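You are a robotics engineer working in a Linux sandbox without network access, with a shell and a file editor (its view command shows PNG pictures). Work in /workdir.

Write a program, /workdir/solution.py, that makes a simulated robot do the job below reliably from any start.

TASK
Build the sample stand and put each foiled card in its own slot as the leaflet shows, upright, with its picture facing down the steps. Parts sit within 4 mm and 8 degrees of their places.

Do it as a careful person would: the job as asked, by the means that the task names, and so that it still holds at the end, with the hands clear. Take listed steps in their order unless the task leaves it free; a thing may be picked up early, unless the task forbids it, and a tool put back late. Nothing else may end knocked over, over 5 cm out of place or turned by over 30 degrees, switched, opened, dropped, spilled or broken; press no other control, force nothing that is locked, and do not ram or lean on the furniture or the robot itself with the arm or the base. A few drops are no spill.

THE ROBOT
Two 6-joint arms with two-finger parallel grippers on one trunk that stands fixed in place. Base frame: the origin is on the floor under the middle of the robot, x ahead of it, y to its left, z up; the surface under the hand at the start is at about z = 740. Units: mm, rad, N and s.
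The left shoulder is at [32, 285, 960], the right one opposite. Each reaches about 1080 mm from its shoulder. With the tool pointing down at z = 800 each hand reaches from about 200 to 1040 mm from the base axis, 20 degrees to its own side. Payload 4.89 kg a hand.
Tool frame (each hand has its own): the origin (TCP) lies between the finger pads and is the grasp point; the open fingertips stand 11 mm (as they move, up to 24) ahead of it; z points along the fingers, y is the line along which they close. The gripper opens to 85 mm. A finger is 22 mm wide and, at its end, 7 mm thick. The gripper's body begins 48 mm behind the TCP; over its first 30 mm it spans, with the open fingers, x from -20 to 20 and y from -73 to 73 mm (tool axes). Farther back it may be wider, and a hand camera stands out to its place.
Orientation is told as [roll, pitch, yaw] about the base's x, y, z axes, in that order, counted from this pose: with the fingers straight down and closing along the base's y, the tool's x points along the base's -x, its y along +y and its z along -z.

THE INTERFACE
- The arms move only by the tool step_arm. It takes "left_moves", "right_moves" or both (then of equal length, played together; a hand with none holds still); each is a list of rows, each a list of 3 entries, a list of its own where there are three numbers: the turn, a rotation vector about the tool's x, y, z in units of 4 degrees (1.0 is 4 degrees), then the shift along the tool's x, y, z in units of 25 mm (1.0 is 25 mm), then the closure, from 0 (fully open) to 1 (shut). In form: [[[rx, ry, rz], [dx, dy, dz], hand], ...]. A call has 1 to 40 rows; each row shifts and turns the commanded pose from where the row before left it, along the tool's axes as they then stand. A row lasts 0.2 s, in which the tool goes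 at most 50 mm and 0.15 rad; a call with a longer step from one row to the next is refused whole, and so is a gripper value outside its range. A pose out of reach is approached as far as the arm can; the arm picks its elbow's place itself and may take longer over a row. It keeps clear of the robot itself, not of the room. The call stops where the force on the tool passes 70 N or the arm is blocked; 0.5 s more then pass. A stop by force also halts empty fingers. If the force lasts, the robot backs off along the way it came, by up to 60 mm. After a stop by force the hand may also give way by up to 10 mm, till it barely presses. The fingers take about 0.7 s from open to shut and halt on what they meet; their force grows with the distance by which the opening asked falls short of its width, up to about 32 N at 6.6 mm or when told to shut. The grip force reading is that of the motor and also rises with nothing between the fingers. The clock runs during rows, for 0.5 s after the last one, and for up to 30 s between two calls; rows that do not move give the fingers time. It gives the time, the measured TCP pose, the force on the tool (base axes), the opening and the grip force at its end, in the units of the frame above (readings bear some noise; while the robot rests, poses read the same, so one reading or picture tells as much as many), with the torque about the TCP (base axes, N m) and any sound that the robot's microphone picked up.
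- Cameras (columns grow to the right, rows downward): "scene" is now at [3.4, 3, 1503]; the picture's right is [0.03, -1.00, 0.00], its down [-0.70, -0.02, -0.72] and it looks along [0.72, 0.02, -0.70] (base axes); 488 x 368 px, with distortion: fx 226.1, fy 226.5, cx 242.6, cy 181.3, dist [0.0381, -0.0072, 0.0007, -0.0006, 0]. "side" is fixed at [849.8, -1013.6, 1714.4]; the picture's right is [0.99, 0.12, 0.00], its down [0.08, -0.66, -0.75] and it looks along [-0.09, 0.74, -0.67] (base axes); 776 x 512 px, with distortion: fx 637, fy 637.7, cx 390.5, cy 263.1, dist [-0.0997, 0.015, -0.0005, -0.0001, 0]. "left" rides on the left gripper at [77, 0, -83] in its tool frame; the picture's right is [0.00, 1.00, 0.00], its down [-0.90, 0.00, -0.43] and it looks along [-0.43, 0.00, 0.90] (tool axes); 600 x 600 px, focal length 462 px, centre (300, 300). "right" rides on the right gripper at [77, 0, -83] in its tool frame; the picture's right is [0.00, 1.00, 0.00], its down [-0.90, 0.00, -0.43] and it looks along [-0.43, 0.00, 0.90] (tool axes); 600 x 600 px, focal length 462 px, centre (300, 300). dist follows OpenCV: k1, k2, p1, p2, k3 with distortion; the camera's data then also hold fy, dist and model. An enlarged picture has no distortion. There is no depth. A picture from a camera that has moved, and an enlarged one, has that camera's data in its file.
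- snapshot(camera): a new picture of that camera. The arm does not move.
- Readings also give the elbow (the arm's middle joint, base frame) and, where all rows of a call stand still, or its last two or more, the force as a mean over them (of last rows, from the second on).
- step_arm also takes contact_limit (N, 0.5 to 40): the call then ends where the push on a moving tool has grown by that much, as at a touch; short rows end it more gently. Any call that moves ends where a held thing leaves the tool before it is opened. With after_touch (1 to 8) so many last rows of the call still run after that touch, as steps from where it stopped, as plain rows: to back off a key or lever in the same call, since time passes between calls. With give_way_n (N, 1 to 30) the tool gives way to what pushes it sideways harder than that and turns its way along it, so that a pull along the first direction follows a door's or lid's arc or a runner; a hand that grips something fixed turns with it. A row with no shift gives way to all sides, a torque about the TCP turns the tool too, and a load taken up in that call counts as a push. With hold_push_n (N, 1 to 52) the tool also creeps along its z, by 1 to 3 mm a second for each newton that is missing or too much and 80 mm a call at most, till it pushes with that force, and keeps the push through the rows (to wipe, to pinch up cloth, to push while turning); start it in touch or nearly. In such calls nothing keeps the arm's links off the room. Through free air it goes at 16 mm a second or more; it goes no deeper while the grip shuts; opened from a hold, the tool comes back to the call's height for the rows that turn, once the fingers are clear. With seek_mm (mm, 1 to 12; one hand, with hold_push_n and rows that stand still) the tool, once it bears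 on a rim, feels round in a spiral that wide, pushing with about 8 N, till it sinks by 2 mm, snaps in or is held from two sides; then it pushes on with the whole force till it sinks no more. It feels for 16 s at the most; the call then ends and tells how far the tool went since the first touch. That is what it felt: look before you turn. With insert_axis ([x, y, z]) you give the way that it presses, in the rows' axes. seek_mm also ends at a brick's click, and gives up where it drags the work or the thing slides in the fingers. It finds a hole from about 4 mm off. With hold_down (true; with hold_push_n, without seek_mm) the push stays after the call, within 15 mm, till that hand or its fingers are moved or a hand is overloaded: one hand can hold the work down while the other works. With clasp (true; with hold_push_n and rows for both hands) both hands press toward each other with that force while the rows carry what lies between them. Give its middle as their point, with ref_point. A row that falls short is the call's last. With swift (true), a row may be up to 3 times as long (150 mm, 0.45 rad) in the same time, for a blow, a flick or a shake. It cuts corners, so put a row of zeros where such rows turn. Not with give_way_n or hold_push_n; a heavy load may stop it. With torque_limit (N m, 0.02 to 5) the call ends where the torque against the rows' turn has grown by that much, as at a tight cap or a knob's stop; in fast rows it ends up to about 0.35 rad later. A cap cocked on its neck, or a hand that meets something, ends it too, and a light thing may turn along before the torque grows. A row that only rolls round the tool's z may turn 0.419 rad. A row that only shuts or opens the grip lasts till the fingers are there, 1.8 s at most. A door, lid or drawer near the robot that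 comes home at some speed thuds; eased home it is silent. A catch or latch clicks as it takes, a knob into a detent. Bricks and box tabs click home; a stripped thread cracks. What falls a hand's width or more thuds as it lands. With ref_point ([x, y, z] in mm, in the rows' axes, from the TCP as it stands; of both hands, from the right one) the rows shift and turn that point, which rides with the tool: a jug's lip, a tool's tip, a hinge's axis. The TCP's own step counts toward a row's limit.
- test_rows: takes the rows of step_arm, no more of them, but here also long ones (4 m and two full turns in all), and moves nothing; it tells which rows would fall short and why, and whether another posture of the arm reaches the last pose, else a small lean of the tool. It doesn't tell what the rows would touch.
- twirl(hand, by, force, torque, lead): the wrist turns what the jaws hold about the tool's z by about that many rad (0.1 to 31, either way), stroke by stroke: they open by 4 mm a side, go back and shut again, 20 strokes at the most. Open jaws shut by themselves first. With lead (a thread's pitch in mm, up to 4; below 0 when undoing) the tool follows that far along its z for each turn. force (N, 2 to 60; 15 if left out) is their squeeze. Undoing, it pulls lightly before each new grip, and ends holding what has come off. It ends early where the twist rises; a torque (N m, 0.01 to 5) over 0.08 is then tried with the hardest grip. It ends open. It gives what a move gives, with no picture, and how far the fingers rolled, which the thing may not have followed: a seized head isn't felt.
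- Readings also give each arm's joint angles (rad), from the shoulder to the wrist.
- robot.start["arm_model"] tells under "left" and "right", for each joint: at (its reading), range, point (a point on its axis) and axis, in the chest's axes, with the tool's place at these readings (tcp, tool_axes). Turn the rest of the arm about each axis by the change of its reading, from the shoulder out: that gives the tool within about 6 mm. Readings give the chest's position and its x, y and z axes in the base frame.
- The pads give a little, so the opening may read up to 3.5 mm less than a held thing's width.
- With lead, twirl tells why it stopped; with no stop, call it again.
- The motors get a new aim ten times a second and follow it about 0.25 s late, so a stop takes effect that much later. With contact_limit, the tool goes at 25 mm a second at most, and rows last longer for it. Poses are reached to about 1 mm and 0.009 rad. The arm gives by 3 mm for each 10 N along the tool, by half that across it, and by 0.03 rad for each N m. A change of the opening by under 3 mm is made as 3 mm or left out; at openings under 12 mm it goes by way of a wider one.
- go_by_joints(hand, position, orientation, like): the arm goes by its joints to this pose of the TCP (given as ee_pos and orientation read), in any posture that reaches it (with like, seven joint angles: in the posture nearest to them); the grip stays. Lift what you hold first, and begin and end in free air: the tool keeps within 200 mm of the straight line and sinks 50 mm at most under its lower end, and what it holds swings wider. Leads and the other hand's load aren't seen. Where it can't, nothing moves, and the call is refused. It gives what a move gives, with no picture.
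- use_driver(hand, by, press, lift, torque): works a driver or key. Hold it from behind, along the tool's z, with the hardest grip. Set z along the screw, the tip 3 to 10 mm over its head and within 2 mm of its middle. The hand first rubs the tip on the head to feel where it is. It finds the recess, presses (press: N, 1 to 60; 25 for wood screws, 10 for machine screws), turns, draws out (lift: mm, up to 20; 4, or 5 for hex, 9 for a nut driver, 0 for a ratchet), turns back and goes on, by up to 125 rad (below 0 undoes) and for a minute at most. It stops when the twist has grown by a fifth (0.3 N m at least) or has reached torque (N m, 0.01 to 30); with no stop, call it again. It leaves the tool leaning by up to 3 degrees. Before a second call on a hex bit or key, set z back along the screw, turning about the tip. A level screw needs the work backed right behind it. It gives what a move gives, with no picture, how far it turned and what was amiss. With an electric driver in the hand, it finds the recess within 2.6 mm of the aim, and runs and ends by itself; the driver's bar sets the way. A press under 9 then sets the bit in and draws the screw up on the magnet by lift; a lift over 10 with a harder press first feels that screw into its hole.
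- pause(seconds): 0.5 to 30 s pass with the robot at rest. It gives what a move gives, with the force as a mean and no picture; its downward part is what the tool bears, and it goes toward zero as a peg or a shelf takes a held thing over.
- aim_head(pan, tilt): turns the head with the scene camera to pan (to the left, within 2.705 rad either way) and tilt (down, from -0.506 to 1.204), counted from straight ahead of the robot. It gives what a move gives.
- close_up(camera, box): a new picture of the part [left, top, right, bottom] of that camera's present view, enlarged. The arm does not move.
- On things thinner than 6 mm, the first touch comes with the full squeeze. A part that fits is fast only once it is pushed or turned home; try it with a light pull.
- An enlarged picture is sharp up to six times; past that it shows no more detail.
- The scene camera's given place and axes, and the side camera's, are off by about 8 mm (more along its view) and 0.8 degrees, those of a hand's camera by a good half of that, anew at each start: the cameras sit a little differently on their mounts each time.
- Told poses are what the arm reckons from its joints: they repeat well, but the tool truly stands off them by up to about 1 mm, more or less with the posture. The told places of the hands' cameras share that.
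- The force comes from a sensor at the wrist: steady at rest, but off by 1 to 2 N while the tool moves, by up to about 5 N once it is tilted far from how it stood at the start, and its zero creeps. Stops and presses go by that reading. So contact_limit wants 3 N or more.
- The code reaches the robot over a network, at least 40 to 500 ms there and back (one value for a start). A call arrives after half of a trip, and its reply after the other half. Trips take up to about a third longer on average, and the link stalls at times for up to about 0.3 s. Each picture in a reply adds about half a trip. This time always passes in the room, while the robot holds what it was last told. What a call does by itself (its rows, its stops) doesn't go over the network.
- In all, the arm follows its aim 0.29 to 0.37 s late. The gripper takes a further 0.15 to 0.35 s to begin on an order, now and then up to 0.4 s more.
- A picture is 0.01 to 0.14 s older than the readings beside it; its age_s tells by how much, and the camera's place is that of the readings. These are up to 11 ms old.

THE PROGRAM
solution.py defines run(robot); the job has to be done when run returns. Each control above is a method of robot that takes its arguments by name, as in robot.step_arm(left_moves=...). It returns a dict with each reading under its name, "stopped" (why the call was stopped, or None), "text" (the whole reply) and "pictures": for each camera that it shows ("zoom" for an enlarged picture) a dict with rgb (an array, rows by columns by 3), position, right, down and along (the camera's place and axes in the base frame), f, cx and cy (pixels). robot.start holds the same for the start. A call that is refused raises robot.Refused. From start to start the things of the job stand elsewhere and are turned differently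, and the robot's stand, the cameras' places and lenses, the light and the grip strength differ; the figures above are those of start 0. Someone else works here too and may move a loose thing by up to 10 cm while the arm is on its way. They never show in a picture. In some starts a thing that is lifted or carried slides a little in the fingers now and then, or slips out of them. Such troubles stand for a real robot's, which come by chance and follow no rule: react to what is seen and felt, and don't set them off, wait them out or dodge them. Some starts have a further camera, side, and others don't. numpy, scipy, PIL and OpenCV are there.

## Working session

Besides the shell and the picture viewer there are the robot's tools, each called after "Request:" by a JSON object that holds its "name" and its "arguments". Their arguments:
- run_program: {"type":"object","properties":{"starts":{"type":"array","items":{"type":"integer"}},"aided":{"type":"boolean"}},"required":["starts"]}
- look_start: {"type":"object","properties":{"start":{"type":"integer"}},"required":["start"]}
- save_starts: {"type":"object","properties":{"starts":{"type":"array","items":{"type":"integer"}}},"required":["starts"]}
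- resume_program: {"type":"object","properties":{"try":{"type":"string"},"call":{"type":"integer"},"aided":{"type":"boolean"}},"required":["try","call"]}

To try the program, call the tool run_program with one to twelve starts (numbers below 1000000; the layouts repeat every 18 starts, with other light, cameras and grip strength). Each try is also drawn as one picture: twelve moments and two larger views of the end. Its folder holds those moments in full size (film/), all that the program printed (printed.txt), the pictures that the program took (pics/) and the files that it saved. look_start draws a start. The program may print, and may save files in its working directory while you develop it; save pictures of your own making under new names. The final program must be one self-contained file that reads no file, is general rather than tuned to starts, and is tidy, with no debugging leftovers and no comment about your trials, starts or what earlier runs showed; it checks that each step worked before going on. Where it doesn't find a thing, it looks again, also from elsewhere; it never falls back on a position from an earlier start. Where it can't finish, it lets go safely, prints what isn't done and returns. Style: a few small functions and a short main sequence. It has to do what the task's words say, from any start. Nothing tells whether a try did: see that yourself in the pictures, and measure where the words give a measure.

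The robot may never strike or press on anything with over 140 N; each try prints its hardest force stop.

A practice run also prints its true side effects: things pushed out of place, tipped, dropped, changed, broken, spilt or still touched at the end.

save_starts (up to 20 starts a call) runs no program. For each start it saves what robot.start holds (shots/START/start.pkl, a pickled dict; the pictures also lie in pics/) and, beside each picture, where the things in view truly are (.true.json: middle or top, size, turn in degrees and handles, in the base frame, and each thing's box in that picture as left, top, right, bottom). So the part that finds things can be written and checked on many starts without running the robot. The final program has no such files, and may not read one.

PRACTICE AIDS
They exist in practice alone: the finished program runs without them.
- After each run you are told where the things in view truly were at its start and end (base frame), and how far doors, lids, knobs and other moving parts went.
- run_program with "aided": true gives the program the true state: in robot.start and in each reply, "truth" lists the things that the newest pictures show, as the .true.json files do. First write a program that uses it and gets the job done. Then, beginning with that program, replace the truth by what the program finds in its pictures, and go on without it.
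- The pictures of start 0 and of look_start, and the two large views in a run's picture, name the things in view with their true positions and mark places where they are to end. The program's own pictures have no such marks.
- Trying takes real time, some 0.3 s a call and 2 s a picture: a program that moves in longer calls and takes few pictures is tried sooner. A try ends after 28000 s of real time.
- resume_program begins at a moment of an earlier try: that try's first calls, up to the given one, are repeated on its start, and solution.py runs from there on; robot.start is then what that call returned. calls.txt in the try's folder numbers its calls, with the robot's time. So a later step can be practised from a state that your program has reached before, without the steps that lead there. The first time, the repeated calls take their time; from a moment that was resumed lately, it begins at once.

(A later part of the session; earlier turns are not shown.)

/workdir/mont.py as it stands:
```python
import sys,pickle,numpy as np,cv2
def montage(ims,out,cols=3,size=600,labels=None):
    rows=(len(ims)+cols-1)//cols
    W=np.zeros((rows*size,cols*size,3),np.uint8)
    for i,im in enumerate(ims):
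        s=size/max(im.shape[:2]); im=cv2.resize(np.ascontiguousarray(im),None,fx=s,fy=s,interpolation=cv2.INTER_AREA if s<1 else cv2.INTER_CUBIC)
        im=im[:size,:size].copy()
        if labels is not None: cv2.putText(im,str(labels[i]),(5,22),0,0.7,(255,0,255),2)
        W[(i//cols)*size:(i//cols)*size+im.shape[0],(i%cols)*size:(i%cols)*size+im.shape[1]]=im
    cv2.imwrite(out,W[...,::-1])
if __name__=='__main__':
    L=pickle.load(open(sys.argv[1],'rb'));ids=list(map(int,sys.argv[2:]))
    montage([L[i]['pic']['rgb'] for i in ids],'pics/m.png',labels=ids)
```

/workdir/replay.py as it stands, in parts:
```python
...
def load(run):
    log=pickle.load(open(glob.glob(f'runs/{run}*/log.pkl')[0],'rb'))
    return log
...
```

```bash
cd /workdir && sed -n 1160,1490p core.py; cat devhook.py
```

```text
        push = shift(*length * way / norm(way))
        if not ((abs(apply(inv(board) @ push @ card.pose, CARD.middle)[:2]) < BOARD.size[:2] / 2 - 20).all()
                and free([np.eye(4), push], body, others, -2.5)):
            continue
        for lean, yaw, z, hand in itertools.product(
                (0, 25, -25, 35, -35), (0, 180, 90, -90), (15, 27, 33), bench.nearest(card.pose[:, 3])):
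            opening, tips = 8 if yaw % 180 else 30, behind @ shift(z=z + abs(lean) / 5)
            start = tips @ turn(z=yaw) @ turn(y=lean) @ shift(z=fingertip(opening)) @ DOWN
            if (tips[2, 3] < spot[2, 3] + 2 and min(hand.spare(start), hand.spare(push @ start)) > 10
                    and free([start, start], gripper(opening), solids(body), 0)
                    and free([start, start, push @ start], gripper(opening), others, 1.5)):
                yield hand, opening, [start, push @ start], 0


# ---------------------------------------------------------------- picking and placing

def holding(hand, shape, hold):
    return -1.5 < hand.opening - width(shape, hold) < 3


def grasp(bench, part, hand, hold, tool):
    """Brings the open fingers round a part and shuts them on it."""
    bench.move(hand, tool @ shift(z=-APPROACH[part.shape]), stride=15)
    if bench.feel(hand, tool, 3) > 3.5:
        raise Trouble(f"the fingers met something beside the {part.shape.name}")
    bench.grip(hand, 0)
    if not holding(hand, part.shape, hold):
        raise Trouble(f"the {part.shape.name} is not in the grip")
    error = inv(hand.pose) @ tool
    part.pose = part.grasped = shift(*error[:3, 3] * (1, 0, 1)) @ turn(y=spin_of(error)[1]) @ inv(hold)
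    part.holder = hand


def pick(bench, part, hand, hold, tool):
    """Looks at a part from close by, grips it and lifts it."""
    park(bench, bench.other(hand))
    relative, bench.focus = inv(part.pose) @ tool, part.pose[:2, 3]
    travel(bench, hand, hand.drawn_in(tool @ shift(z=-APPROACH[part.shape] - 30), 5), opening_for(part.shape, relative))
    views = [bench.look(hand)]
    if (search(views, bench.things, {part: LYING}, LENGTHWISE) if level(bench, part) and part.shape is not CARD
            else fit(views, bench.things, {part: SLOTTED}, reaches=(1.5, 0))[part]) < SEEN[part.shape]:
        raise Trouble(f"the {part.shape.name} is not where it was")
    grasp(bench, part, hand, hold, part.pose @ relative)
    part.origin = part.world()
    bench.move(hand, shift(z=LIFT) @ hand.pose, stride=8)


def scoop(bench, card, hand, hold, tool):
    """Slips the lower finger under a lying card's edge, tilts the card up on it, reaches further in and grips."""
    park(bench, bench.other(hand))
    travel(bench, hand, tool @ shift(z=-APPROACH[CARD]), 85)
    bench.feel(hand, tool @ shift(z=-12), 5)
    if bench.feel(hand, tool @ shift(z=4), 0.8) > 8:
        raise Trouble("the finger did not get under the card")
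    bench.feel(hand, shift(*4 * tool[:2, 2], 1.5) @ hand.pose, 1)
    bench.move(hand, shift(z=12) @ hand.pose, stride=2)
    bench.grip(hand, 24)
    bench.feel(hand, hand.pose @ shift(z=30), 2)
    bench.grip(hand, 0)
    if not holding(hand, CARD, hold):
        raise Trouble("the card is not in the grip")
    card.origin, bench.focus = card.pose, card.pose[:2, 3]
    card.pose, card.grasped, card.holder = inv(hold), inv(hold), hand
    bench.move(hand, shift(z=LIFT) @ hand.pose, stride=8)


def slide(bench, card):
    """Slides a card toward where it lies flat and can be scooped up; tells whether there was a way."""
    tilt, middle = np.degrees(np.arccos(abs(card.pose[2, 1]))), apply(card.pose, CARD.middle)
    ways = itertools.chain(pokes(bench, card) if 6 < tilt < 87 else (), drags(bench, card) if tilt < 45 else ())
    in_vain = sum(norm(middle - earlier) < 8 for earlier in bench.slides)
    ways = list(itertools.islice(ways, 1 + 12 * in_vain))   # another way for a card that did not budge
    if not ways or in_vain > 3:
        return False
    hand, opening, path, push = ways[-1]
    bench.slides.append(middle)
    park(bench, bench.other(hand))
    travel(bench, hand, path[0] @ shift(z=-65), opening)
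    bench.feel(hand, path[0] @ shift(z=-6), 4)
    press = {"hold_push_n": push} if bench.feel(hand, path[0] @ shift(z=10), 1) > 1.5 and push else {}
    path = [shift(*hand.pose[:3, 3] - path[0][:3, 3]) @ pose for pose in path]
    bench.step(hand, hand.rows([hand.pose] * 4 + path, 6), contact_limit=6 + 1.2 * push, **press)
    card.pose = hand.pose @ inv(path[0]) @ card.pose
    bench.focus = card.pose[:2, 3]
    bench.move(hand, hand.drawn_in(hand.pose @ shift(z=-65), 5), stride=6)
    return True


def glance(bench, hand, part):
    return [bench.look(hand), bench.watch(part.world()[:3, 3], 330)]


def find_in_fingers(bench, part, views):
    """Finds how far a held part has slid or turned since it was gripped; tells whether it is seen there."""
    hand, part.pose = part.holder, part.grasped
    if not holding(hand, part.shape, inv(part.grasped)):
        raise Trouble(f"the {part.shape.name} has left the fingers")
    part.pivot = inv(part.world()) @ frame(apply(hand.pose, (0, 0, 14)), hand.pose[:3, 1], (0, 0, 1))
    for play in (0.1, 6):   # square between the pads, or else a little askew
        doubts = np.multiply(HELD[part.shape], (1, play) * 3)
        if search(views, bench.things, {part: doubts}, SLID, (8, 3, 0)) > SEEN_HELD[part.shape]:
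            return True
        part.pose = part.grasped
    return False


def hand_over(bench, part, taker, hold):
    """Passes a held part to the other hand, unless it has slid too far for that hold."""
    giver, back = part.holder, shift(z=-APPROACH[part.shape] - 30)
    pose = meeting(bench, part.shape, (giver, inv(part.pose)), (taker, hold))
    travel(bench, giver, pose @ inv(part.pose))
    travel(bench, taker, pose @ hold @ back, opening_for(part.shape, hold))
    if not find_in_fingers(bench, part, [bench.look(taker)] + glance(bench, giver, part)):
        raise Trouble(f"the {part.shape.name} is not seen in the fingers")
    if meeting(bench, part.shape, (giver, inv(part.pose)), (taker, hold), slack=1) is not None:
        grasp(bench, part, taker, hold, part.world() @ hold)
        bench.grip(giver, giver.opening + 12)
        bench.move(giver, giver.pose @ back, stride=12)
    park(bench, bench.other(part.holder))


def pass_on(bench, part, goal):
    """Passes a held part from hand to hand until one holds it so that it can be set at a goal."""
    for count in range(8):
        now = part.holder, inv(part.pose)
        if can_set(part.shape, goal, *now, bench.obstacles([part]), margin=max(1 - count, -2)):
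            return
        chain = relay(bench, part, [now], goal)
        if not chain:
            break
        hand_over(bench, part, *chain[1])
    raise Trouble(f"the {part.shape.name} cannot be turned upright")


def fetch(bench, part, goals):
    """Gets a part into a hand that can set it at one of the goals, and returns that goal; None if there is no way."""
    for goal in goals:
        for way in picks(bench, part, goal):
            pick(bench, part, *way[1:])
            return goal
    starts = [way[1:] for way in itertools.islice(picks(bench, part), 30)]
    for goal in goals if starts else ():
        chain = relay(bench, part, starts, goal)
        if chain:
            pick(bench, part, *chain[0])
            pass_on(bench, part, goal)
            return goal
    for way in scoops(bench, part) if part.shape is CARD else ():
        scoop(bench, part, *way)
        pass_on(bench, part, goals[0])
        return goals[0]
    return None


def measure(bench, hand, part, place, earlier):
    """Fits the held part and its supports to new views and to the hand's earlier ones; returns the hand's views."""
    views = earlier + glance(bench, hand, part)
    stand = {**dict.fromkeys(supports(bench, place), STANDING), views[-1].mount: HEAD}
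    fit(views, bench.things, stand, reaches=(6, 2.5, 1))
    if not earlier and not find_in_fingers(bench, part, views):
        raise Trouble(f"the {part.shape.name} is not seen in the fingers")
    fit(views, bench.things, {part: HELD[part.shape], **stand}, reaches=(0.7, 0) if part.shape is CARD else (2, 0.7, 0))
    views[-2].outdated = part
    return views[:-1]


def nudged(hand, part, goal):
    """The tool's pose, whole millimetres and half degrees away as the arm moves, that sets the part best over a goal."""
    feet = [(x * min(part.shape.size[0] / 2, PEG_SPAN), 0, 0) for x in (-1, 1)]
    needed = np.rint(2 * spin_of(goal @ inv(part.world()))) / 2
    options = []
    for extra in itertools.product((0, -0.5, 0.5), repeat=3):
        tool = shift(*hand.pose[:3, 3]) @ turn(*needed + extra) @ shift(*-hand.pose[:3, 3]) @ hand.pose
        misses = apply(goal, feet) - apply(tool @ part.pose, feet)
        way = np.rint(misses.mean(0))
        options.append((abs(misses - way)[:, :2].max() + 0.2 * apart(tool @ part.pose, goal)[1], shift(*way) @ tool))
    return min(options, key=lambda option: option[0])[1]


def lower(bench, hand, part, goal):
    """Lowers the held part from just over its place; tells whether it went in rather than landing on the rim."""
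    for height in (6, 4, 2):
        bench.feel(hand, nudged(hand, part, shift(z=DEPTH[part.shape] + height) @ goal), 4)

    def sink(height, stride):
        return bench.feel(hand, shift(z=goal[2, 3] + height - part.world()[2, 3]) @ hand.pose, stride)

    if sink(DEPTH[part.shape] - 3, 0.5) < 1.6 and sink(-1, 0.8) < 3.5:
        return True
    if part.shape is CHEEK:
        bench.seek(hand)
    return part.shape is CHEEK and sink(-1, 0.8) < 3.5


def insert(bench, hand, part, place):
    """Measures and lowers until the held part is in its place, aiming a little to each side in later attempts."""
    def above(height):
        return shift(z=DEPTH[part.shape] + height) @ seat(bench, place) @ inv(part.pose)

    for aside in ((0, 0), (0, 0), (0, 0.6), (0, -0.6), (0.8, 0), (-0.8, 0)):
        back, sag = above(0)[:2, 0], SAG[part.shape]
        travel(bench, hand, hand.drawn_in(shift(*40 * back / norm(back)) @ above(40 + sag / 2), 5), sag=sag)
        views = measure(bench, hand, part, place, [])
        travel(bench, hand, above(22))
        bench.feel(hand, above(8), 4)
        measure(bench, hand, part, place, views)
        if lower(bench, hand, part, seat(bench, place) @ shift(*aside)):
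            return
        bench.move(hand, shift(z=25) @ hand.pose, stride=5)
    raise Trouble(f"the {part.shape.name} does not go into its place")


def let_go(bench, hand, part):
    opening = opening_for(part.shape, inv(part.grasped))
    part.pose, part.holder, part.pivot = part.world(), None, np.eye(4)
    bench.grip(hand, opening)
    bench.move(hand, hand.drawn_in(shift(z=65) @ hand.pose, 5), stride=12)


def set_down(bench, part, spot):
    """Lowers a held part at a spot until it touches, and lets go."""
    hand = part.holder
    travel(bench, hand, shift(z=LIFT + 15) @ spot @ inv(part.pose), sag=SAG[part.shape])
    find_in_fingers(bench, part, glance(bench, hand, part))
    for height in (22, 18, 15):
        bench.feel(hand, nudged(hand, part, shift(z=height) @ spot), 4)
    bench.feel(hand, shift(z=-24) @ hand.pose, 0.8)
    let_go(bench, hand, part)
    part.pose, bench.focus = spot, spot[:2, 3]


def put_away(bench, part):
    """Sets a held part down where it was picked up or, if the hand cannot, as it hangs on a free part of the board."""
    spot = part.origin
    if not can_set(part.shape, spot, part.holder, inv(part.pose), bench.obstacles([part])):
        points = apply(part.world(), part.shape.points)
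        place = next(free_spots(bench, part), spot)[:3, 3]
        spot = shift(*place - (*points.mean(0)[:2], points[:, 2].min())) @ part.world()
    set_down(bench, part, spot)


def seat_part(bench, part, place):
    """Puts a held part into its place, lets go and checks that it sits there."""
    hand = part.holder
    insert(bench, hand, part, place)
    let_go(bench, hand, part)
    views, bench.focus = glance(bench, hand, part), part.pose[:2, 3]
    loose = {**dict.fromkeys([part] + supports(bench, place), STANDING), views[-1].mount: HEAD}
    if fit(views, bench.things, loose, reaches=(2.5, 1, 0))[part] < 0.4 or not seated(bench, place, part):
        raise Trouble(f"the {describe(place)} does not sit right")
    if part.shape is not CHEEK and marks(views, part, bench.things) < MARKED:
        raise Trouble(f"the {describe(place)} does not show the right side")
    bench.built[place] = part


def fill(bench, place):
    """Takes the right part to a place; tells whether there was a way. Wood that lies badly is first set down better."""
    parts, goal = [part for part in bench.loose(place[0]) if part.label == wanted(place)], seat(bench, place)
    for part in sorted(parts, key=lambda each: (level(bench, each), each.pose[0, 3])):
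        if seated(bench, place, part):
            bench.built[place] = part
            return True
        if not all(liftable(part.shape, pose, bench.obstacles([part])) for pose in (part.pose, goal)):
            continue
        if part.shape is not CARD and not (level(bench, part) and next(picks(bench, part, goal), [np.inf])[0] < 45):
            spot = fetch(bench, part, list(itertools.islice(free_spots(bench, part), 8)))
            if spot is not None:
                set_down(bench, part, spot)
        if fetch(bench, part, [goal]) is not None:
            seat_part(bench, part, place)
            return True
    return False


def retreat(bench):
    """Frees both hands and parks them."""
    for part in [t for t in bench.things if t.holder and not holding(t.holder, t.shape, inv(t.grasped))]:
        bench.focus = part.world()[:2, 3]
        part.pose, part.holder, part.pivot = part.origin, None, np.eye(4)
    held = [t for t in bench.things if t.holder]
    for hand in bench.hands:
        if not any(t.holder is hand for t in held) and apart(hand.pose, hand.home)[0] > 20:
            if hand.closure == 1:
                bench.grip(hand, hand.opening + 10)
            bench.move(hand, hand.drawn_in(hand.pose @ shift(z=-70), 5), stride=12)
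            park(bench, hand)
    for part in held:
        bench.move(part.holder, part.holder.drawn_in(shift(z=LIFT) @ part.holder.pose, 5), stride=8)
        put_away(bench, part)
    park(bench, *bench.hands)


def build(bench):
    """Fills the places in the leaflet's order, as far as the parts can be had, and checks the finished stand."""
    (look_again if bench.surveyed else survey)(bench)
    while todo := bench.todo():
        if not any(fill(bench, place) for place in todo if place[0] is todo[0][0]):
            cards = bench.loose(CARD) if todo[0][0] is CARD and len(bench.slides) < 24 else []
            if not any(slide(bench, card) for card in cards):
                raise Trouble(f"the {describe(todo[0])} is not in sight or out of reach")
            look_again(bench)
    inspect(bench)
    if bench.todo():
        raise Trouble(f"the {describe(bench.todo()[0])} is not in its place")


def run(robot):
    bench, setbacks = Bench(robot), []
    while setbacks.count(len(bench.built)) < 4 and len(setbacks) < 15:
        try:
            if setbacks:
                retreat(bench)
            build(bench)
            print("The stand is built and all nine cards are in their slots.")
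            return
        except (Trouble, robot.Refused) as trouble:
            print(f"Setback: {trouble}.")
            setbacks.append(len(bench.built))
    try:
        retreat(bench)
    except (Trouble, robot.Refused) as trouble:
        print(f"The hands are not clear: {trouble}.")
    print("Not done:", ", ".join(describe(place) for place in bench.todo()))

# ================= development harness (not part of the final program) =================
import pickle as _pickle, time as _time, traceback as _tb
np.set_printoptions(precision=2, suppress=True, linewidth=170)
class _Rec:
    def __init__(s, robot):
        s._r = robot; s.start = robot.start; s.Refused = robot.Refused; s.log = [('start', {}, s._strip(robot.start))]
    def _strip(s, r):
        r = dict(r)
        if 'pictures' in r:
            r['pictures'] = {c: {**p, 'rgb': cv2.imencode('.png', np.ascontiguousarray(p['rgb']), [cv2.IMWRITE_PNG_COMPRESSION, 1])[1]} for c, p in r['pictures'].items()}
        return r
    def __getattr__(s, name):
        f = getattr(s._r, name)
        def call(**k):
            r = f(**k); s.log.append((name, k, s._strip(r)))
            if r.get('stopped'): print('   #%d STOP' % (len(s.log) - 1), r['stopped'].replace('the force on the tool changed by as much as was asked', 'touch').split('; the commanded')[0])
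            for line in r['text'].splitlines():
                if any(w in line.lower() for w in ('sound', 'heard', 'thud', 'click', 'seek', 'felt')): print('   #%d' % (len(s.log) - 1), line)
            return r
        return call
def _p(pose):
    return '%s %s' % (pose[:3, 3], Rotation.from_matrix(pose[:3, :3]).as_euler('xyz', degrees=True))
_fit = fit; _cur = [None]; _FITHOOK = [None]
_quiet = [0]
_search = search
def search(views, things, loose, *a, **k):
    thing = next(iter(loose)); before = thing.pose; _quiet[0] += 1
    try: out = _search(views, things, loose, *a, **k)
    finally: _quiet[0] -= 1
    d = inv(before @ thing.pivot) @ thing.pose @ thing.pivot
    print('   #%d search(%d views) %s%s %.2f d=%s' % (len(_cur[0].log) - 1 if _cur[0] else -1, len(views), thing.shape.name, '*' if thing.holder else '', out, ' '.join('%.2f' % v for v in np.r_[d[:3, 3], spin_of(d)])))
    if _FITHOOK[0]: _FITHOOK[0](views, things, {thing: None}, (), {thing: out})
    return out
_seated = seated
def seated(bench, place, part):
    middle = shift(z=part.shape.size[2] / 2); out = _seated(bench, place, part); d = apart(part.pose @ middle, seat(bench, place) @ middle)
    if d[0] < 20: print('   SEATED', describe(place), out, '%.2f mm %.2f deg' % d, (part.pose @ middle)[:3, 3])
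    return out
_turn_to_marks = turn_to_marks
def turn_to_marks(views, part, things):
    before = part.pose; _turn_to_marks(views, part, things)
    if apart(before, part.pose)[1] > 1 and part in things[:-1]: print('   FLIPPED', part.shape.name, part.label, spin_of(inv(before) @ part.pose))
def fit(views, things, loose, anchors=(), *a, **k):
    if _quiet[0]: return _fit(views, things, loose, anchors, *a, **k)
    before = {t: t.pose for t in loose}
    out = _fit(views, things, loose, anchors, *a, **k)
    txt = []
    for t in loose:
        d = inv(before[t] @ t.pivot) @ t.pose @ t.pivot
        txt.append('%s%s %.2f d=%s' % (t.shape.name if t.shape else 'cam', '*' if t.holder else '', out.get(t, 0), ' '.join('%.2f' % v for v in np.r_[d[:3, 3], spin_of(d)])))
    if len(txt) > 5: txt = txt[:1] + [' '.join('%.2f' % v for v in out.values())]
    print('   #%d fit(%d views)' % (len(_cur[0].log) - 1 if _cur[0] else -1, len(views)), ' | '.join(txt))
    if _FITHOOK[0]: _FITHOOK[0](views, things, loose, anchors, out)
    return out
_survey = survey
def survey(bench):
    _survey(bench)
    if isinstance(bench.robot, _Rec): cv2.imwrite('leaflet.png', bench.watch(apply(bench.board.pose, (260, -110, 170)), 330).rgb[..., ::-1].astype(np.uint8))
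    else:
        n = len(bench.robot.log)
        if bench.robot.all[n][0] == 'close_up': bench.robot.close_up()
    for h in bench.hands: print('SURVEY mount', h.name, _p(inv(HAND_CAMERA) @ h.mount.pose))
    print('SURVEY head', _p(bench.head))
    for t in bench.things: print('SURVEY', t.shape.name, t.label, _p(t.pose))
_look_again = look_again
def look_again(bench):
    _look_again(bench)
    for t in bench.loose(CHEEK, RAIL, CARD): print('AGAIN', t.shape.name, t.label, apply(t.pose, t.shape.middle), 'normal', t.pose[:3, 1], 'up', t.pose[:3, 2])
    print('AGAIN lacking', [l or s.name for s, l in lacking(bench)], 'built', len(bench.built))
def _h(hold): return 'tips %s dir %s' % (np.round(apply(hold, (0, 0, 24))), hold[:3, 2])
_pick = pick
def pick(bench, part, hand, hold, tool):
    print('PLAN', part.shape.name, part.label, part.pose[:3, 3], hand.name, 'tool z', tool[:3, 2], 'x', tool[:3, 0], _h(hold), 'spare %.0f' % hand.spare(tool))
    _pick(bench, part, hand, hold, tool)
_scoop = scoop
def scoop(bench, part, hand, hold, tool):
    print('PLAN', part.shape.name, part.label, 'SCOOP', hand.name, 'tool z', tool[:3, 2], 'x', tool[:3, 0], _h(hold), 'spare %.0f' % hand.spare(tool), tool[:3, 3])
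    _scoop(bench, part, hand, hold, tool)
_slide = slide
def slide(bench, card):
    a = _p(card.pose @ shift(*CARD.middle)); out = _slide(bench, card); print('SLID', out, a, '->', _p(card.pose @ shift(*CARD.middle)), 'up', card.pose[:3, 2])
    return out
_hand_over = hand_over
def hand_over(bench, part, taker, hold):
    print('HANDOVER from', _h(inv(part.pose)), 'to', taker.name, _h(hold))
    _hand_over(bench, part, taker, hold)
_feel = Bench.feel
def feel(self, hand, pose, *a, **k):
    z0 = hand.pose[:3, 3]; out = _feel(self, hand, pose, *a, **k); r = [l[2] for l in _cur[0].log if l[0] == 'step_arm'][-1]
    print('   #%d feel went %s left %.2f F %s T %s' % (len(_cur[0].log) - 1, hand.pose[:3, 3] - z0, out, r[hand.name + '_contact_force'], r[hand.name + '_torque']), _miss())
    return out
Bench.feel = feel
_grip = Bench.grip
def grip(self, hand, opening):
    _grip(self, hand, opening); r = [l[2] for l in _cur[0].log if l[0] == 'step_arm'][-1]
    print('   #%d grip %.0f -> %.1f  %.1f N  F %s' % (len(_cur[0].log) - 1, opening, hand.opening, r[hand.name + '_gripper_force'], r[hand.name + '_contact_force']))
Bench.grip = grip
_nudged = nudged
def nudged(hand, part, goal):
    feet = [(x * min(part.shape.size[0] / 2, PEG_SPAN), 0, 0) for x in (-1, 1)]
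    _last[:] = hand, part, goal, feet
    return _nudged(hand, part, goal)
_last = []
def _miss():
    if not _last or not _last[1].holder: return ''
    hand, part, goal, feet = _last
    m = apply(inv(goal) @ part.world(), feet) - feet
    return 'miss %.2f | %.2f %.2f' % (m[0, 0], m[0, 1], m[1, 1])
_run = run
def run(robot):
    rec = _cur[0] = _Rec(robot); t0 = _time.process_time()
    try: _run(rec)
    except Exception: print(_tb.format_exc())
    finally:
        print('\n' * 3 + ' ' * 2000 + '\ncpu', round(_time.process_time() - t0, 1), 'calls', len(rec.log))
        _pickle.dump(rec.log, open('log.pkl', 'wb'))
```

```bash
cd /workdir && ls runs/048_start4016 && grep -n -v "feel went" runs/048_start4016/printed.txt | cut -c1-230 | tail -120; cat replay.py; cat show.py
```

```text
calls.txt
film
film.png
leaflet.png
log.pkl
pics
printed.txt
solution.py
478:AGAIN card ('black', 'flower') [ 753.91 -294.22  764.7 ] normal [ 0.    0.01 -1.  ] up [-0.31 -0.95 -0.01]
479:AGAIN lacking [] built 13
481:   #568 STOP stopped in row 9 (right hand): touch
483:   #570 STOP stopped in row 4 (right hand): the held thing left the tool
484:Setback: the right hand was stopped: stopped in row 4 (right hand): the held thing left the tool; the commanded pose is now the measured one.
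485:   #576 fit(2 views) plinth 0.91 d=0.17 0.36 -0.13 0.09 -0.03 0.02 | 0.91 0.94 0.94 0.95 0.95 0.93 0.97 0.90 0.97 0.95 0.96 0.86 1.00 0.83
486:   SEATED cream flower card of step 1 True 1.48 mm 1.68 deg [817.13  18.21 834.02]
487:   SEATED blue star card of step 1 True 1.47 mm 0.85 deg [816.72 -44.98 833.85]
488:   SEATED black wreath card of step 1 True 1.23 mm 1.99 deg [ 818.06 -109.41  834.01]
489:   SEATED black star card of step 2 True 0.98 mm 0.78 deg [862.01  18.43 857.87]
490:   SEATED cream wreath card of step 2 True 2.19 mm 2.19 deg [861.99 -45.02 860.63]
491:   SEATED blue wreath card of step 3 True 0.54 mm 1.04 deg [905.85  18.04 884.42]
492:   SEATED blue flower card of step 2 True 0.51 mm 1.75 deg [ 863.47 -109.23  858.21]
493:   SEATED cream star card of step 3 True 1.03 mm 0.66 deg [ 905.61 -110.43  884.64]
494:   #591 fit(10 views) card 0.13 d=-0.05 -0.12 -0.04 -0.18 0.11 0.33
495:   #591 search(10 views) card 0.94 d=-0.68 -1.48 0.73 -3.46 1.31 5.88
496:   #591 search(10 views) card 0.94 d=-0.00 -0.00 0.00 0.00 -0.01 -0.01
497:   #591 search(10 views) card 0.81 d=-0.96 1.71 -0.70 -2.53 -1.66 -5.62
498:   #591 search(10 views) card 0.94 d=-0.00 0.00 0.01 -0.01 -0.01 -0.02
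499:   #591 search(10 views) card 0.94 d=-1.27 -2.08 0.80 -2.57 0.87 6.04
500:   #591 search(10 views) card 0.94 d=-0.00 -0.00 0.00 0.00 -0.01 -0.01
501:   #591 fit(10 views) 
502:AGAIN card ('black', 'flower') [ 748.33 -292.87  764.5 ] normal [ 0.  0. -1.] up [-0.72 -0.69 -0.01]
503:AGAIN lacking [] built 13
505:   #594 STOP stopped in row 9 (right hand): touch
507:   #595 STOP stopped in row 10 (right hand): the force on the tool passed its limit at 70 N (the readings are from after the stop)
508:SLID True [ 748.33 -292.87  764.5 ] [-90.35  -0.02 133.79] -> [ 749.8  -300.74  764.21] [-91.15  -0.19 142.01] up [-0.62 -0.79 -0.02]
509:   #600 fit(2 views) plinth 0.91 d=-0.04 0.10 0.00 0.03 0.02 0.09 | 0.91 0.94 0.95 0.94 0.96 0.92 0.98 0.90 0.94 0.94 0.97 0.87 1.00 0.80
510:   SEATED cream flower card of step 1 True 1.62 mm 1.58 deg [816.94  18.28 834.03]
511:   SEATED blue star card of step 1 True 1.60 mm 0.99 deg [816.71 -44.95 833.89]
512:   SEATED black wreath card of step 1 True 1.25 mm 1.98 deg [ 818.14 -109.3   834.02]
513:   SEATED black star card of step 2 True 1.06 mm 0.90 deg [861.86  18.57 857.8 ]
514:   SEATED cream wreath card of step 2 True 2.54 mm 2.18 deg [861.82 -44.86 860.81]
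515:   SEATED blue wreath card of step 3 True 0.60 mm 0.96 deg [905.83  18.27 884.33]
516:   SEATED blue flower card of step 2 True 0.27 mm 1.91 deg [ 863.36 -109.06  858.32]
517:   SEATED cream star card of step 3 True 1.08 mm 0.74 deg [ 905.77 -110.24  884.4 ]
518:   #615 fit(10 views) card 0.95 d=-0.04 0.15 -0.58 0.62 2.04 0.31
519:   #615 fit(10 views) 
520:AGAIN card ('black', 'flower') [ 749.15 -299.47  764.48] normal [ 0.01  0.01 -1.  ] up [-0.64 -0.77 -0.01]
521:AGAIN lacking [] built 13
523:   #618 STOP stopped in row 9 (right hand): touch
525:SLID True [ 749.15 -299.47  764.48] [-90.53   0.08 139.97] -> [ 742.21 -255.9   755.09] [-89.85  -0.03 -89.99] up [1. 0. 0.]
526:   #624 fit(2 views) plinth 0.89 d=-0.26 -0.43 -0.10 -0.00 -0.06 -0.09 | 0.89 0.92 0.96 0.94 0.95 0.94 0.93 0.90 0.96 0.94 0.96 0.84 0.97 0.80
527:   SEATED cream flower card of step 1 True 1.61 mm 1.68 deg [816.68  17.93 833.95]
528:   SEATED blue star card of step 1 True 1.77 mm 0.92 deg [816.14 -45.21 833.89]
529:   SEATED black wreath card of step 1 True 1.31 mm 1.95 deg [ 817.57 -109.61  833.96]
530:   SEATED black star card of step 2 True 1.02 mm 0.64 deg [861.63  18.17 857.59]
531:   SEATED cream wreath card of step 2 True 2.85 mm 2.26 deg [861.16 -45.21 860.78]
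532:   SEATED blue wreath card of step 3 True 0.58 mm 1.28 deg [905.55  17.83 884.15]
533:   SEATED blue flower card of step 2 True 0.41 mm 1.92 deg [ 862.61 -109.39  858.33]
534:   SEATED cream star card of step 3 True 0.92 mm 0.84 deg [ 905.62 -110.69  884.16]
535:   #639 fit(10 views) card 0.05 d=0.21 -0.40 -0.03 0.03 -0.02 0.24
536:   #639 search(10 views) card 0.83 d=1.58 -2.83 -0.66 -1.17 -0.83 -6.63
537:   #639 search(10 views) card 0.83 d=-0.00 -0.00 -0.00 0.00 -0.01 0.01
538:   #639 search(10 views) card 0.73 d=1.89 2.67 0.10 -1.10 0.26 5.43
539:   #639 search(10 views) card 0.83 d=-0.00 0.01 -0.01 0.02 -0.00 0.01
540:   #639 search(10 views) card 0.83 d=-1.63 -2.78 0.38 0.96 -0.46 6.02
541:   #639 search(10 views) card 0.83 d=-0.00 -0.00 -0.00 0.00 -0.01 0.01
542:   #639 fit(10 views) 
543:AGAIN card ('black', 'flower') [ 754.   -262.31  764.76] normal [-0.01  0.   -1.  ] up [-0.15  0.99  0.  ]
544:AGAIN lacking [] built 13
546:   #642 STOP stopped in row 10 (right hand): touch
548:   #644 STOP stopped in row 5 (right hand): the held thing left the tool
549:Setback: the right hand was stopped: stopped in row 5 (right hand): the held thing left the tool; the commanded pose is now the measured one.
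550:   #650 fit(2 views) plinth 0.88 d=0.41 0.37 0.03 -0.01 0.00 0.04 | 0.88 0.94 0.94 0.93 0.97 0.94 0.98 0.90 0.95 0.93 0.97 0.86 0.99 0.92
551:   SEATED cream flower card of step 1 True 1.64 mm 1.54 deg [817.02  18.28 833.99]
552:   SEATED blue star card of step 1 True 1.69 mm 0.97 deg [816.64 -44.95 833.89]
553:   SEATED black wreath card of step 1 True 1.27 mm 1.95 deg [ 818.06 -109.33  834.  ]
554:   SEATED black star card of step 2 True 0.98 mm 0.79 deg [862.04  18.53 857.66]
555:   SEATED cream wreath card of step 2 True 2.94 mm 2.22 deg [861.55 -44.96 860.92]
556:   SEATED blue wreath card of step 3 True 0.60 mm 1.33 deg [906.14  18.22 884.2 ]
557:   SEATED blue flower card of step 2 True 0.43 mm 1.76 deg [ 863.11 -109.09  858.46]
558:   SEATED cream star card of step 3 True 0.70 mm 1.12 deg [ 906.45 -110.42  884.15]
559:   #665 fit(10 views) card 0.11 d=-0.85 -0.38 0.43 -0.01 0.10 -0.38
560:   #665 search(10 views) card 0.78 d=0.10 2.36 1.70 -4.61 1.10 0.75
561:   #665 search(10 views) card 0.93 d=-0.00 -0.01 0.00 0.00 -0.01 0.00
562:   #665 search(10 views) card 0.93 d=0.46 -2.32 -1.49 -3.52 -1.43 -1.22
563:   #665 search(10 views) card 0.93 d=-0.00 -0.00 0.00 0.01 -0.01 -0.00
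564:   #665 search(10 views) card 0.79 d=0.29 2.68 1.44 -3.55 0.37 0.69
565:   #665 search(10 views) card 0.93 d=-0.00 -0.01 0.00 -0.00 0.00 0.01
566:   #665 fit(10 views) 
567:AGAIN card ('black', 'flower') [ 738.23 -285.23  764.31] normal [ 0.01  0.01 -1.  ] up [-0.86  0.51 -0.  ]
568:AGAIN lacking [] built 13
569:PLAN card ('black', 'flower') SCOOP right tool z [ 0.78 -0.46 -0.42] x [-0.51 -0.86 -0.01] tips [ 0.  0. 51.] dir [ 0.  0. -1.] spare 333 [ 717.27 -273.1   802.15]
571:   #668 STOP stopped in row 16 (right hand): touch
574:   #671 grip 24 -> 24.1  0.0 N  F [3.4, -0.8, -2.1]
576:   #673 grip 0 -> 2.3  16.8 N  F [1.8, -0.8, -1.5]
577:HANDOVER from tips [ 0.  0. 51.] dir [ 0.  0. -1.] to left tips [18.  0. 17.] dir [-0.87  0.   -0.5 ]
578:   #679 search(3 views) card* 0.69 d=-1.98 -0.00 3.03 -0.00 -0.06 -0.00
580:   #682 grip 0 -> 2.3  17.2 N  F [0.8, 0.3, 1.4]
581:   #683 grip 14 -> 14.0  0.1 N  F [-1.0, 0.6, 0.7]
582:HANDOVER from tips [17.  0. 16.] dir [-0.87  0.   -0.5 ] to right tips [ 0.  0. 42.] dir [ 0.38  0.   -0.92]
583:   #690 search(3 views) card* 0.78 d=0.20 -0.00 -0.61 0.00 -0.57 -0.00
585:   #693 grip 0 -> 2.3  17.2 N  F [-2.5, 1.6, 1.2]
586:   #694 grip 14 -> 14.0  0.1 N  F [0.9, -0.5, 1.2]
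587:   #699 fit(2 views) rail 0.92 d=-0.38 0.25 0.26 -0.01 0.13 -0.15 | cam 0.00 d=0.03 0.00 0.10 -0.03 0.04 0.01
588:   #699 search(2 views) card* 0.70 d=-0.67 -0.00 0.39 -0.00 0.32 0.00
589:   #699 fit(2 views) card* 0.76 d=-0.21 -0.02 0.23 -0.10 -0.15 0.02 | rail 0.92 d=-0.16 -0.02 0.42 0.00 0.02 -0.01 | cam 0.00 d=0.01 -0.04 0.06 0.02 0.01 0.00
591:   #703 fit(3 views) rail 0.90 d=0.05 -0.09 -0.01 0.00 -0.07 0.01 | cam 0.00 d=0.04 -0.01 0.10 -0.00 0.05 0.00
592:   #703 fit(3 views) card* 0.74 d=0.33 0.03 -0.03 -0.09 -0.14 -0.00 | rail 0.90 d=-0.02 0.00 0.06 0.00 -0.02 0.00 | cam 0.00 d=0.02 -0.02 0.08 0.00 0.00 0.01
597:   #708 STOP stopped in row 15 (right hand): touch
599:   #709 grip 14 -> 14.0  0.0 N  F [-1.0, 1.2, 1.3]
600:   #712 fit(2 views) card 0.83 d=-0.41 0.37 -0.22 0.15 -0.04 0.22 | rail 0.98 d=-0.62 -0.17 0.02 0.01 0.06 -0.09 | cam 0.00 d=0.06 -0.03 0.11 0.01 0.08 0.01
601:   SEATED black flower card of step 3 True 0.67 mm 0.69 deg [906.24 -47.86 885.39]
602:   #716 fit(2 views) plinth 0.93 d=0.25 -0.27 0.03 -0.07 -0.00 -0.13 | 0.93 0.94 0.95 0.93 0.94 0.92 0.96 0.90 0.96 0.93 0.97 0.86 0.99 0.84 1.00
603:   SEATED cream flower card of step 1 True 1.30 mm 1.70 deg [817.35  18.12 834.03]
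604:   SEATED blue star card of step 1 True 1.48 mm 1.05 deg [816.87 -45.1  833.94]
605:   SEATED black wreath card of step 1 True 1.24 mm 2.04 deg [ 818.26 -109.5   834.09]
606:   SEATED black star card of step 2 True 0.95 mm 0.69 deg [862.29  18.36 857.73]
607:   SEATED cream wreath card of step 2 True 2.90 mm 1.96 deg [861.82 -45.14 861.12]
608:   SEATED blue wreath card of step 3 True 1.02 mm 1.53 deg [906.34  17.97 884.25]
609:   SEATED blue flower card of step 2 True 0.46 mm 1.92 deg [ 863.24 -109.32  858.61]
610:   SEATED cream star card of step 3 True 1.09 mm 1.21 deg [ 906.6  -110.56  884.14]
611:   SEATED black flower card of step 3 True 0.62 mm 0.44 deg [905.83 -46.85 885.02]
612:The stand is built and all nine cards are in their slots.
613:
614:
615:
616:                                                                                                                                                                                                                                  
617:cpu 415.6 calls 717
"""replay.py RUN [fit numbers to draw]: runs core.py on the recorded replies"""
import sys,pickle,glob,numpy as np,cv2
from mont import montage
class End(BaseException): pass
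def load(run):
    log=pickle.load(open(glob.glob(f'runs/{run}*/log.pkl')[0],'rb'))
    return log
def dec(r):
    r=dict(r)
    if 'pictures' in r: r['pictures']={c:{**p,'rgb':cv2.imdecode(p['rgb'],1)} for c,p in r['pictures'].items()}
    return r
class Replay:
    Refused=ValueError
    def __init__(s,log,stop=10**9): s.all=log;s.log=[log[0]];s.start=dec(log[0][2]);s.stop=stop
    def __getattr__(s,name):
        def call(**k):
            i=len(s.log)
            if i>=len(s.all) or i>s.stop or s.all[i][0]!=name: print('replay ends at',i,name);raise End
            s.log.append(s.all[i]);return dec(s.all[i][2])
        return call
def module(src=None):
    G={};exec(compile(src or open('core.py').read()+open('devhook.py').read(),'core','exec'),G);return G
def overlay(G,view,things,show=None,k=1.5):
    im=cv2.resize(view.rgb.astype(np.uint8),None,fx=k,fy=k,interpolation=cv2.INTER_CUBIC)
    sight=G['clear_edges'](view,things)
    for t in things:
        if len(sight[t])==0 or (show is not None and t not in show):continue
        _,px,_=G['edge_lines'](view,t,sight[t]);m=G['match_edges'](view,t,sight[t],0)
        ok=set(m[0][abs(G['edge_terms'](view,t,m,[])[0])<1])
        for i,u in zip(sight[t],px):
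            cv2.circle(im,tuple((((u+.5)*k-.5)*16).astype(int).tolist()),14,(0,255,0) if i in ok else (255,0,0),-1,cv2.LINE_AA,4)
    return im
if __name__=='__main__':
    own='-own' in sys.argv
    args=[a for a in sys.argv[1:] if a!='-own']
    G=module(open(glob.glob(f'runs/{args[0]}*/solution.py')[0]).read() if own else None);want=list(map(int,args[1:]));ims={}
    rb=Replay(load(args[0]),max(want) if want else 10**9);G['_cur'][0]=rb
    def hook(views,things,loose,anchors,out):
        n=len(rb.log)-1
        if n in want: ims[n]=[overlay(G,v,things,list(out)) for v in views]
    G['_FITHOOK'][0]=hook
    try:G['_run'](rb)
    except End:pass
    finally:
        if ims: montage([i for n in ims for i in ims[n]],'pics/m.png',min(3,sum(map(len,ims.values()))),660,[n for n in ims for i in ims[n]])
"""show.py RUN n n n : raw pictures of these calls"""
import sys
from replay import *
log=load(sys.argv[1]);ids=list(map(int,sys.argv[2:]))
if not ids: ids=[i for i,l in enumerate(log) if i and 'pictures' in l[2] and l[2]['pictures']]
ims=[list(dec(log[i][2])['pictures'].values())[0]['rgb'] for i in ids]
c=min(len(ims),4 if len(ims)>6 else 3 if len(ims)>4 else 2)
montage(ims,'pics/m.png',c,{1:1000,2:900,3:660,4:500}[c],ids)
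```

```bash
cd /workdir && python3 - <<'E'
from replay import *
log=load('048_start4016')
print([(i,l[0],l[1].get('camera')) for i,l in enumerate(log) if i>655 and l[0]!='step_arm'])
E
python3 show.py 048_start4016 711 712 714 716 2>&1 | tail -3
```

```text
[(656, 'snapshot', 'right'), (658, 'snapshot', 'right'), (660, 'snapshot', 'right'), (662, 'snapshot', 'right'), (664, 'close_up', 'scene'), (665, 'close_up', 'scene'), (677, 'snapshot', 'left'), (678, 'snapshot', 'right'), (679, 'close_up', 'scene'), (688, 'snapshot', 'right'), (689, 'snapshot', 'left'), (690, 'close_up', 'scene'), (698, 'snapshot', 'right'), (699, 'close_up', 'scene'), (702, 'snapshot', 'right'), (703, 'close_up', 'scene'), (711, 'snapshot', 'right'), (712, 'close_up', 'scene'), (714, 'snapshot', 'right'), (716, 'close_up', 'scene')]
```

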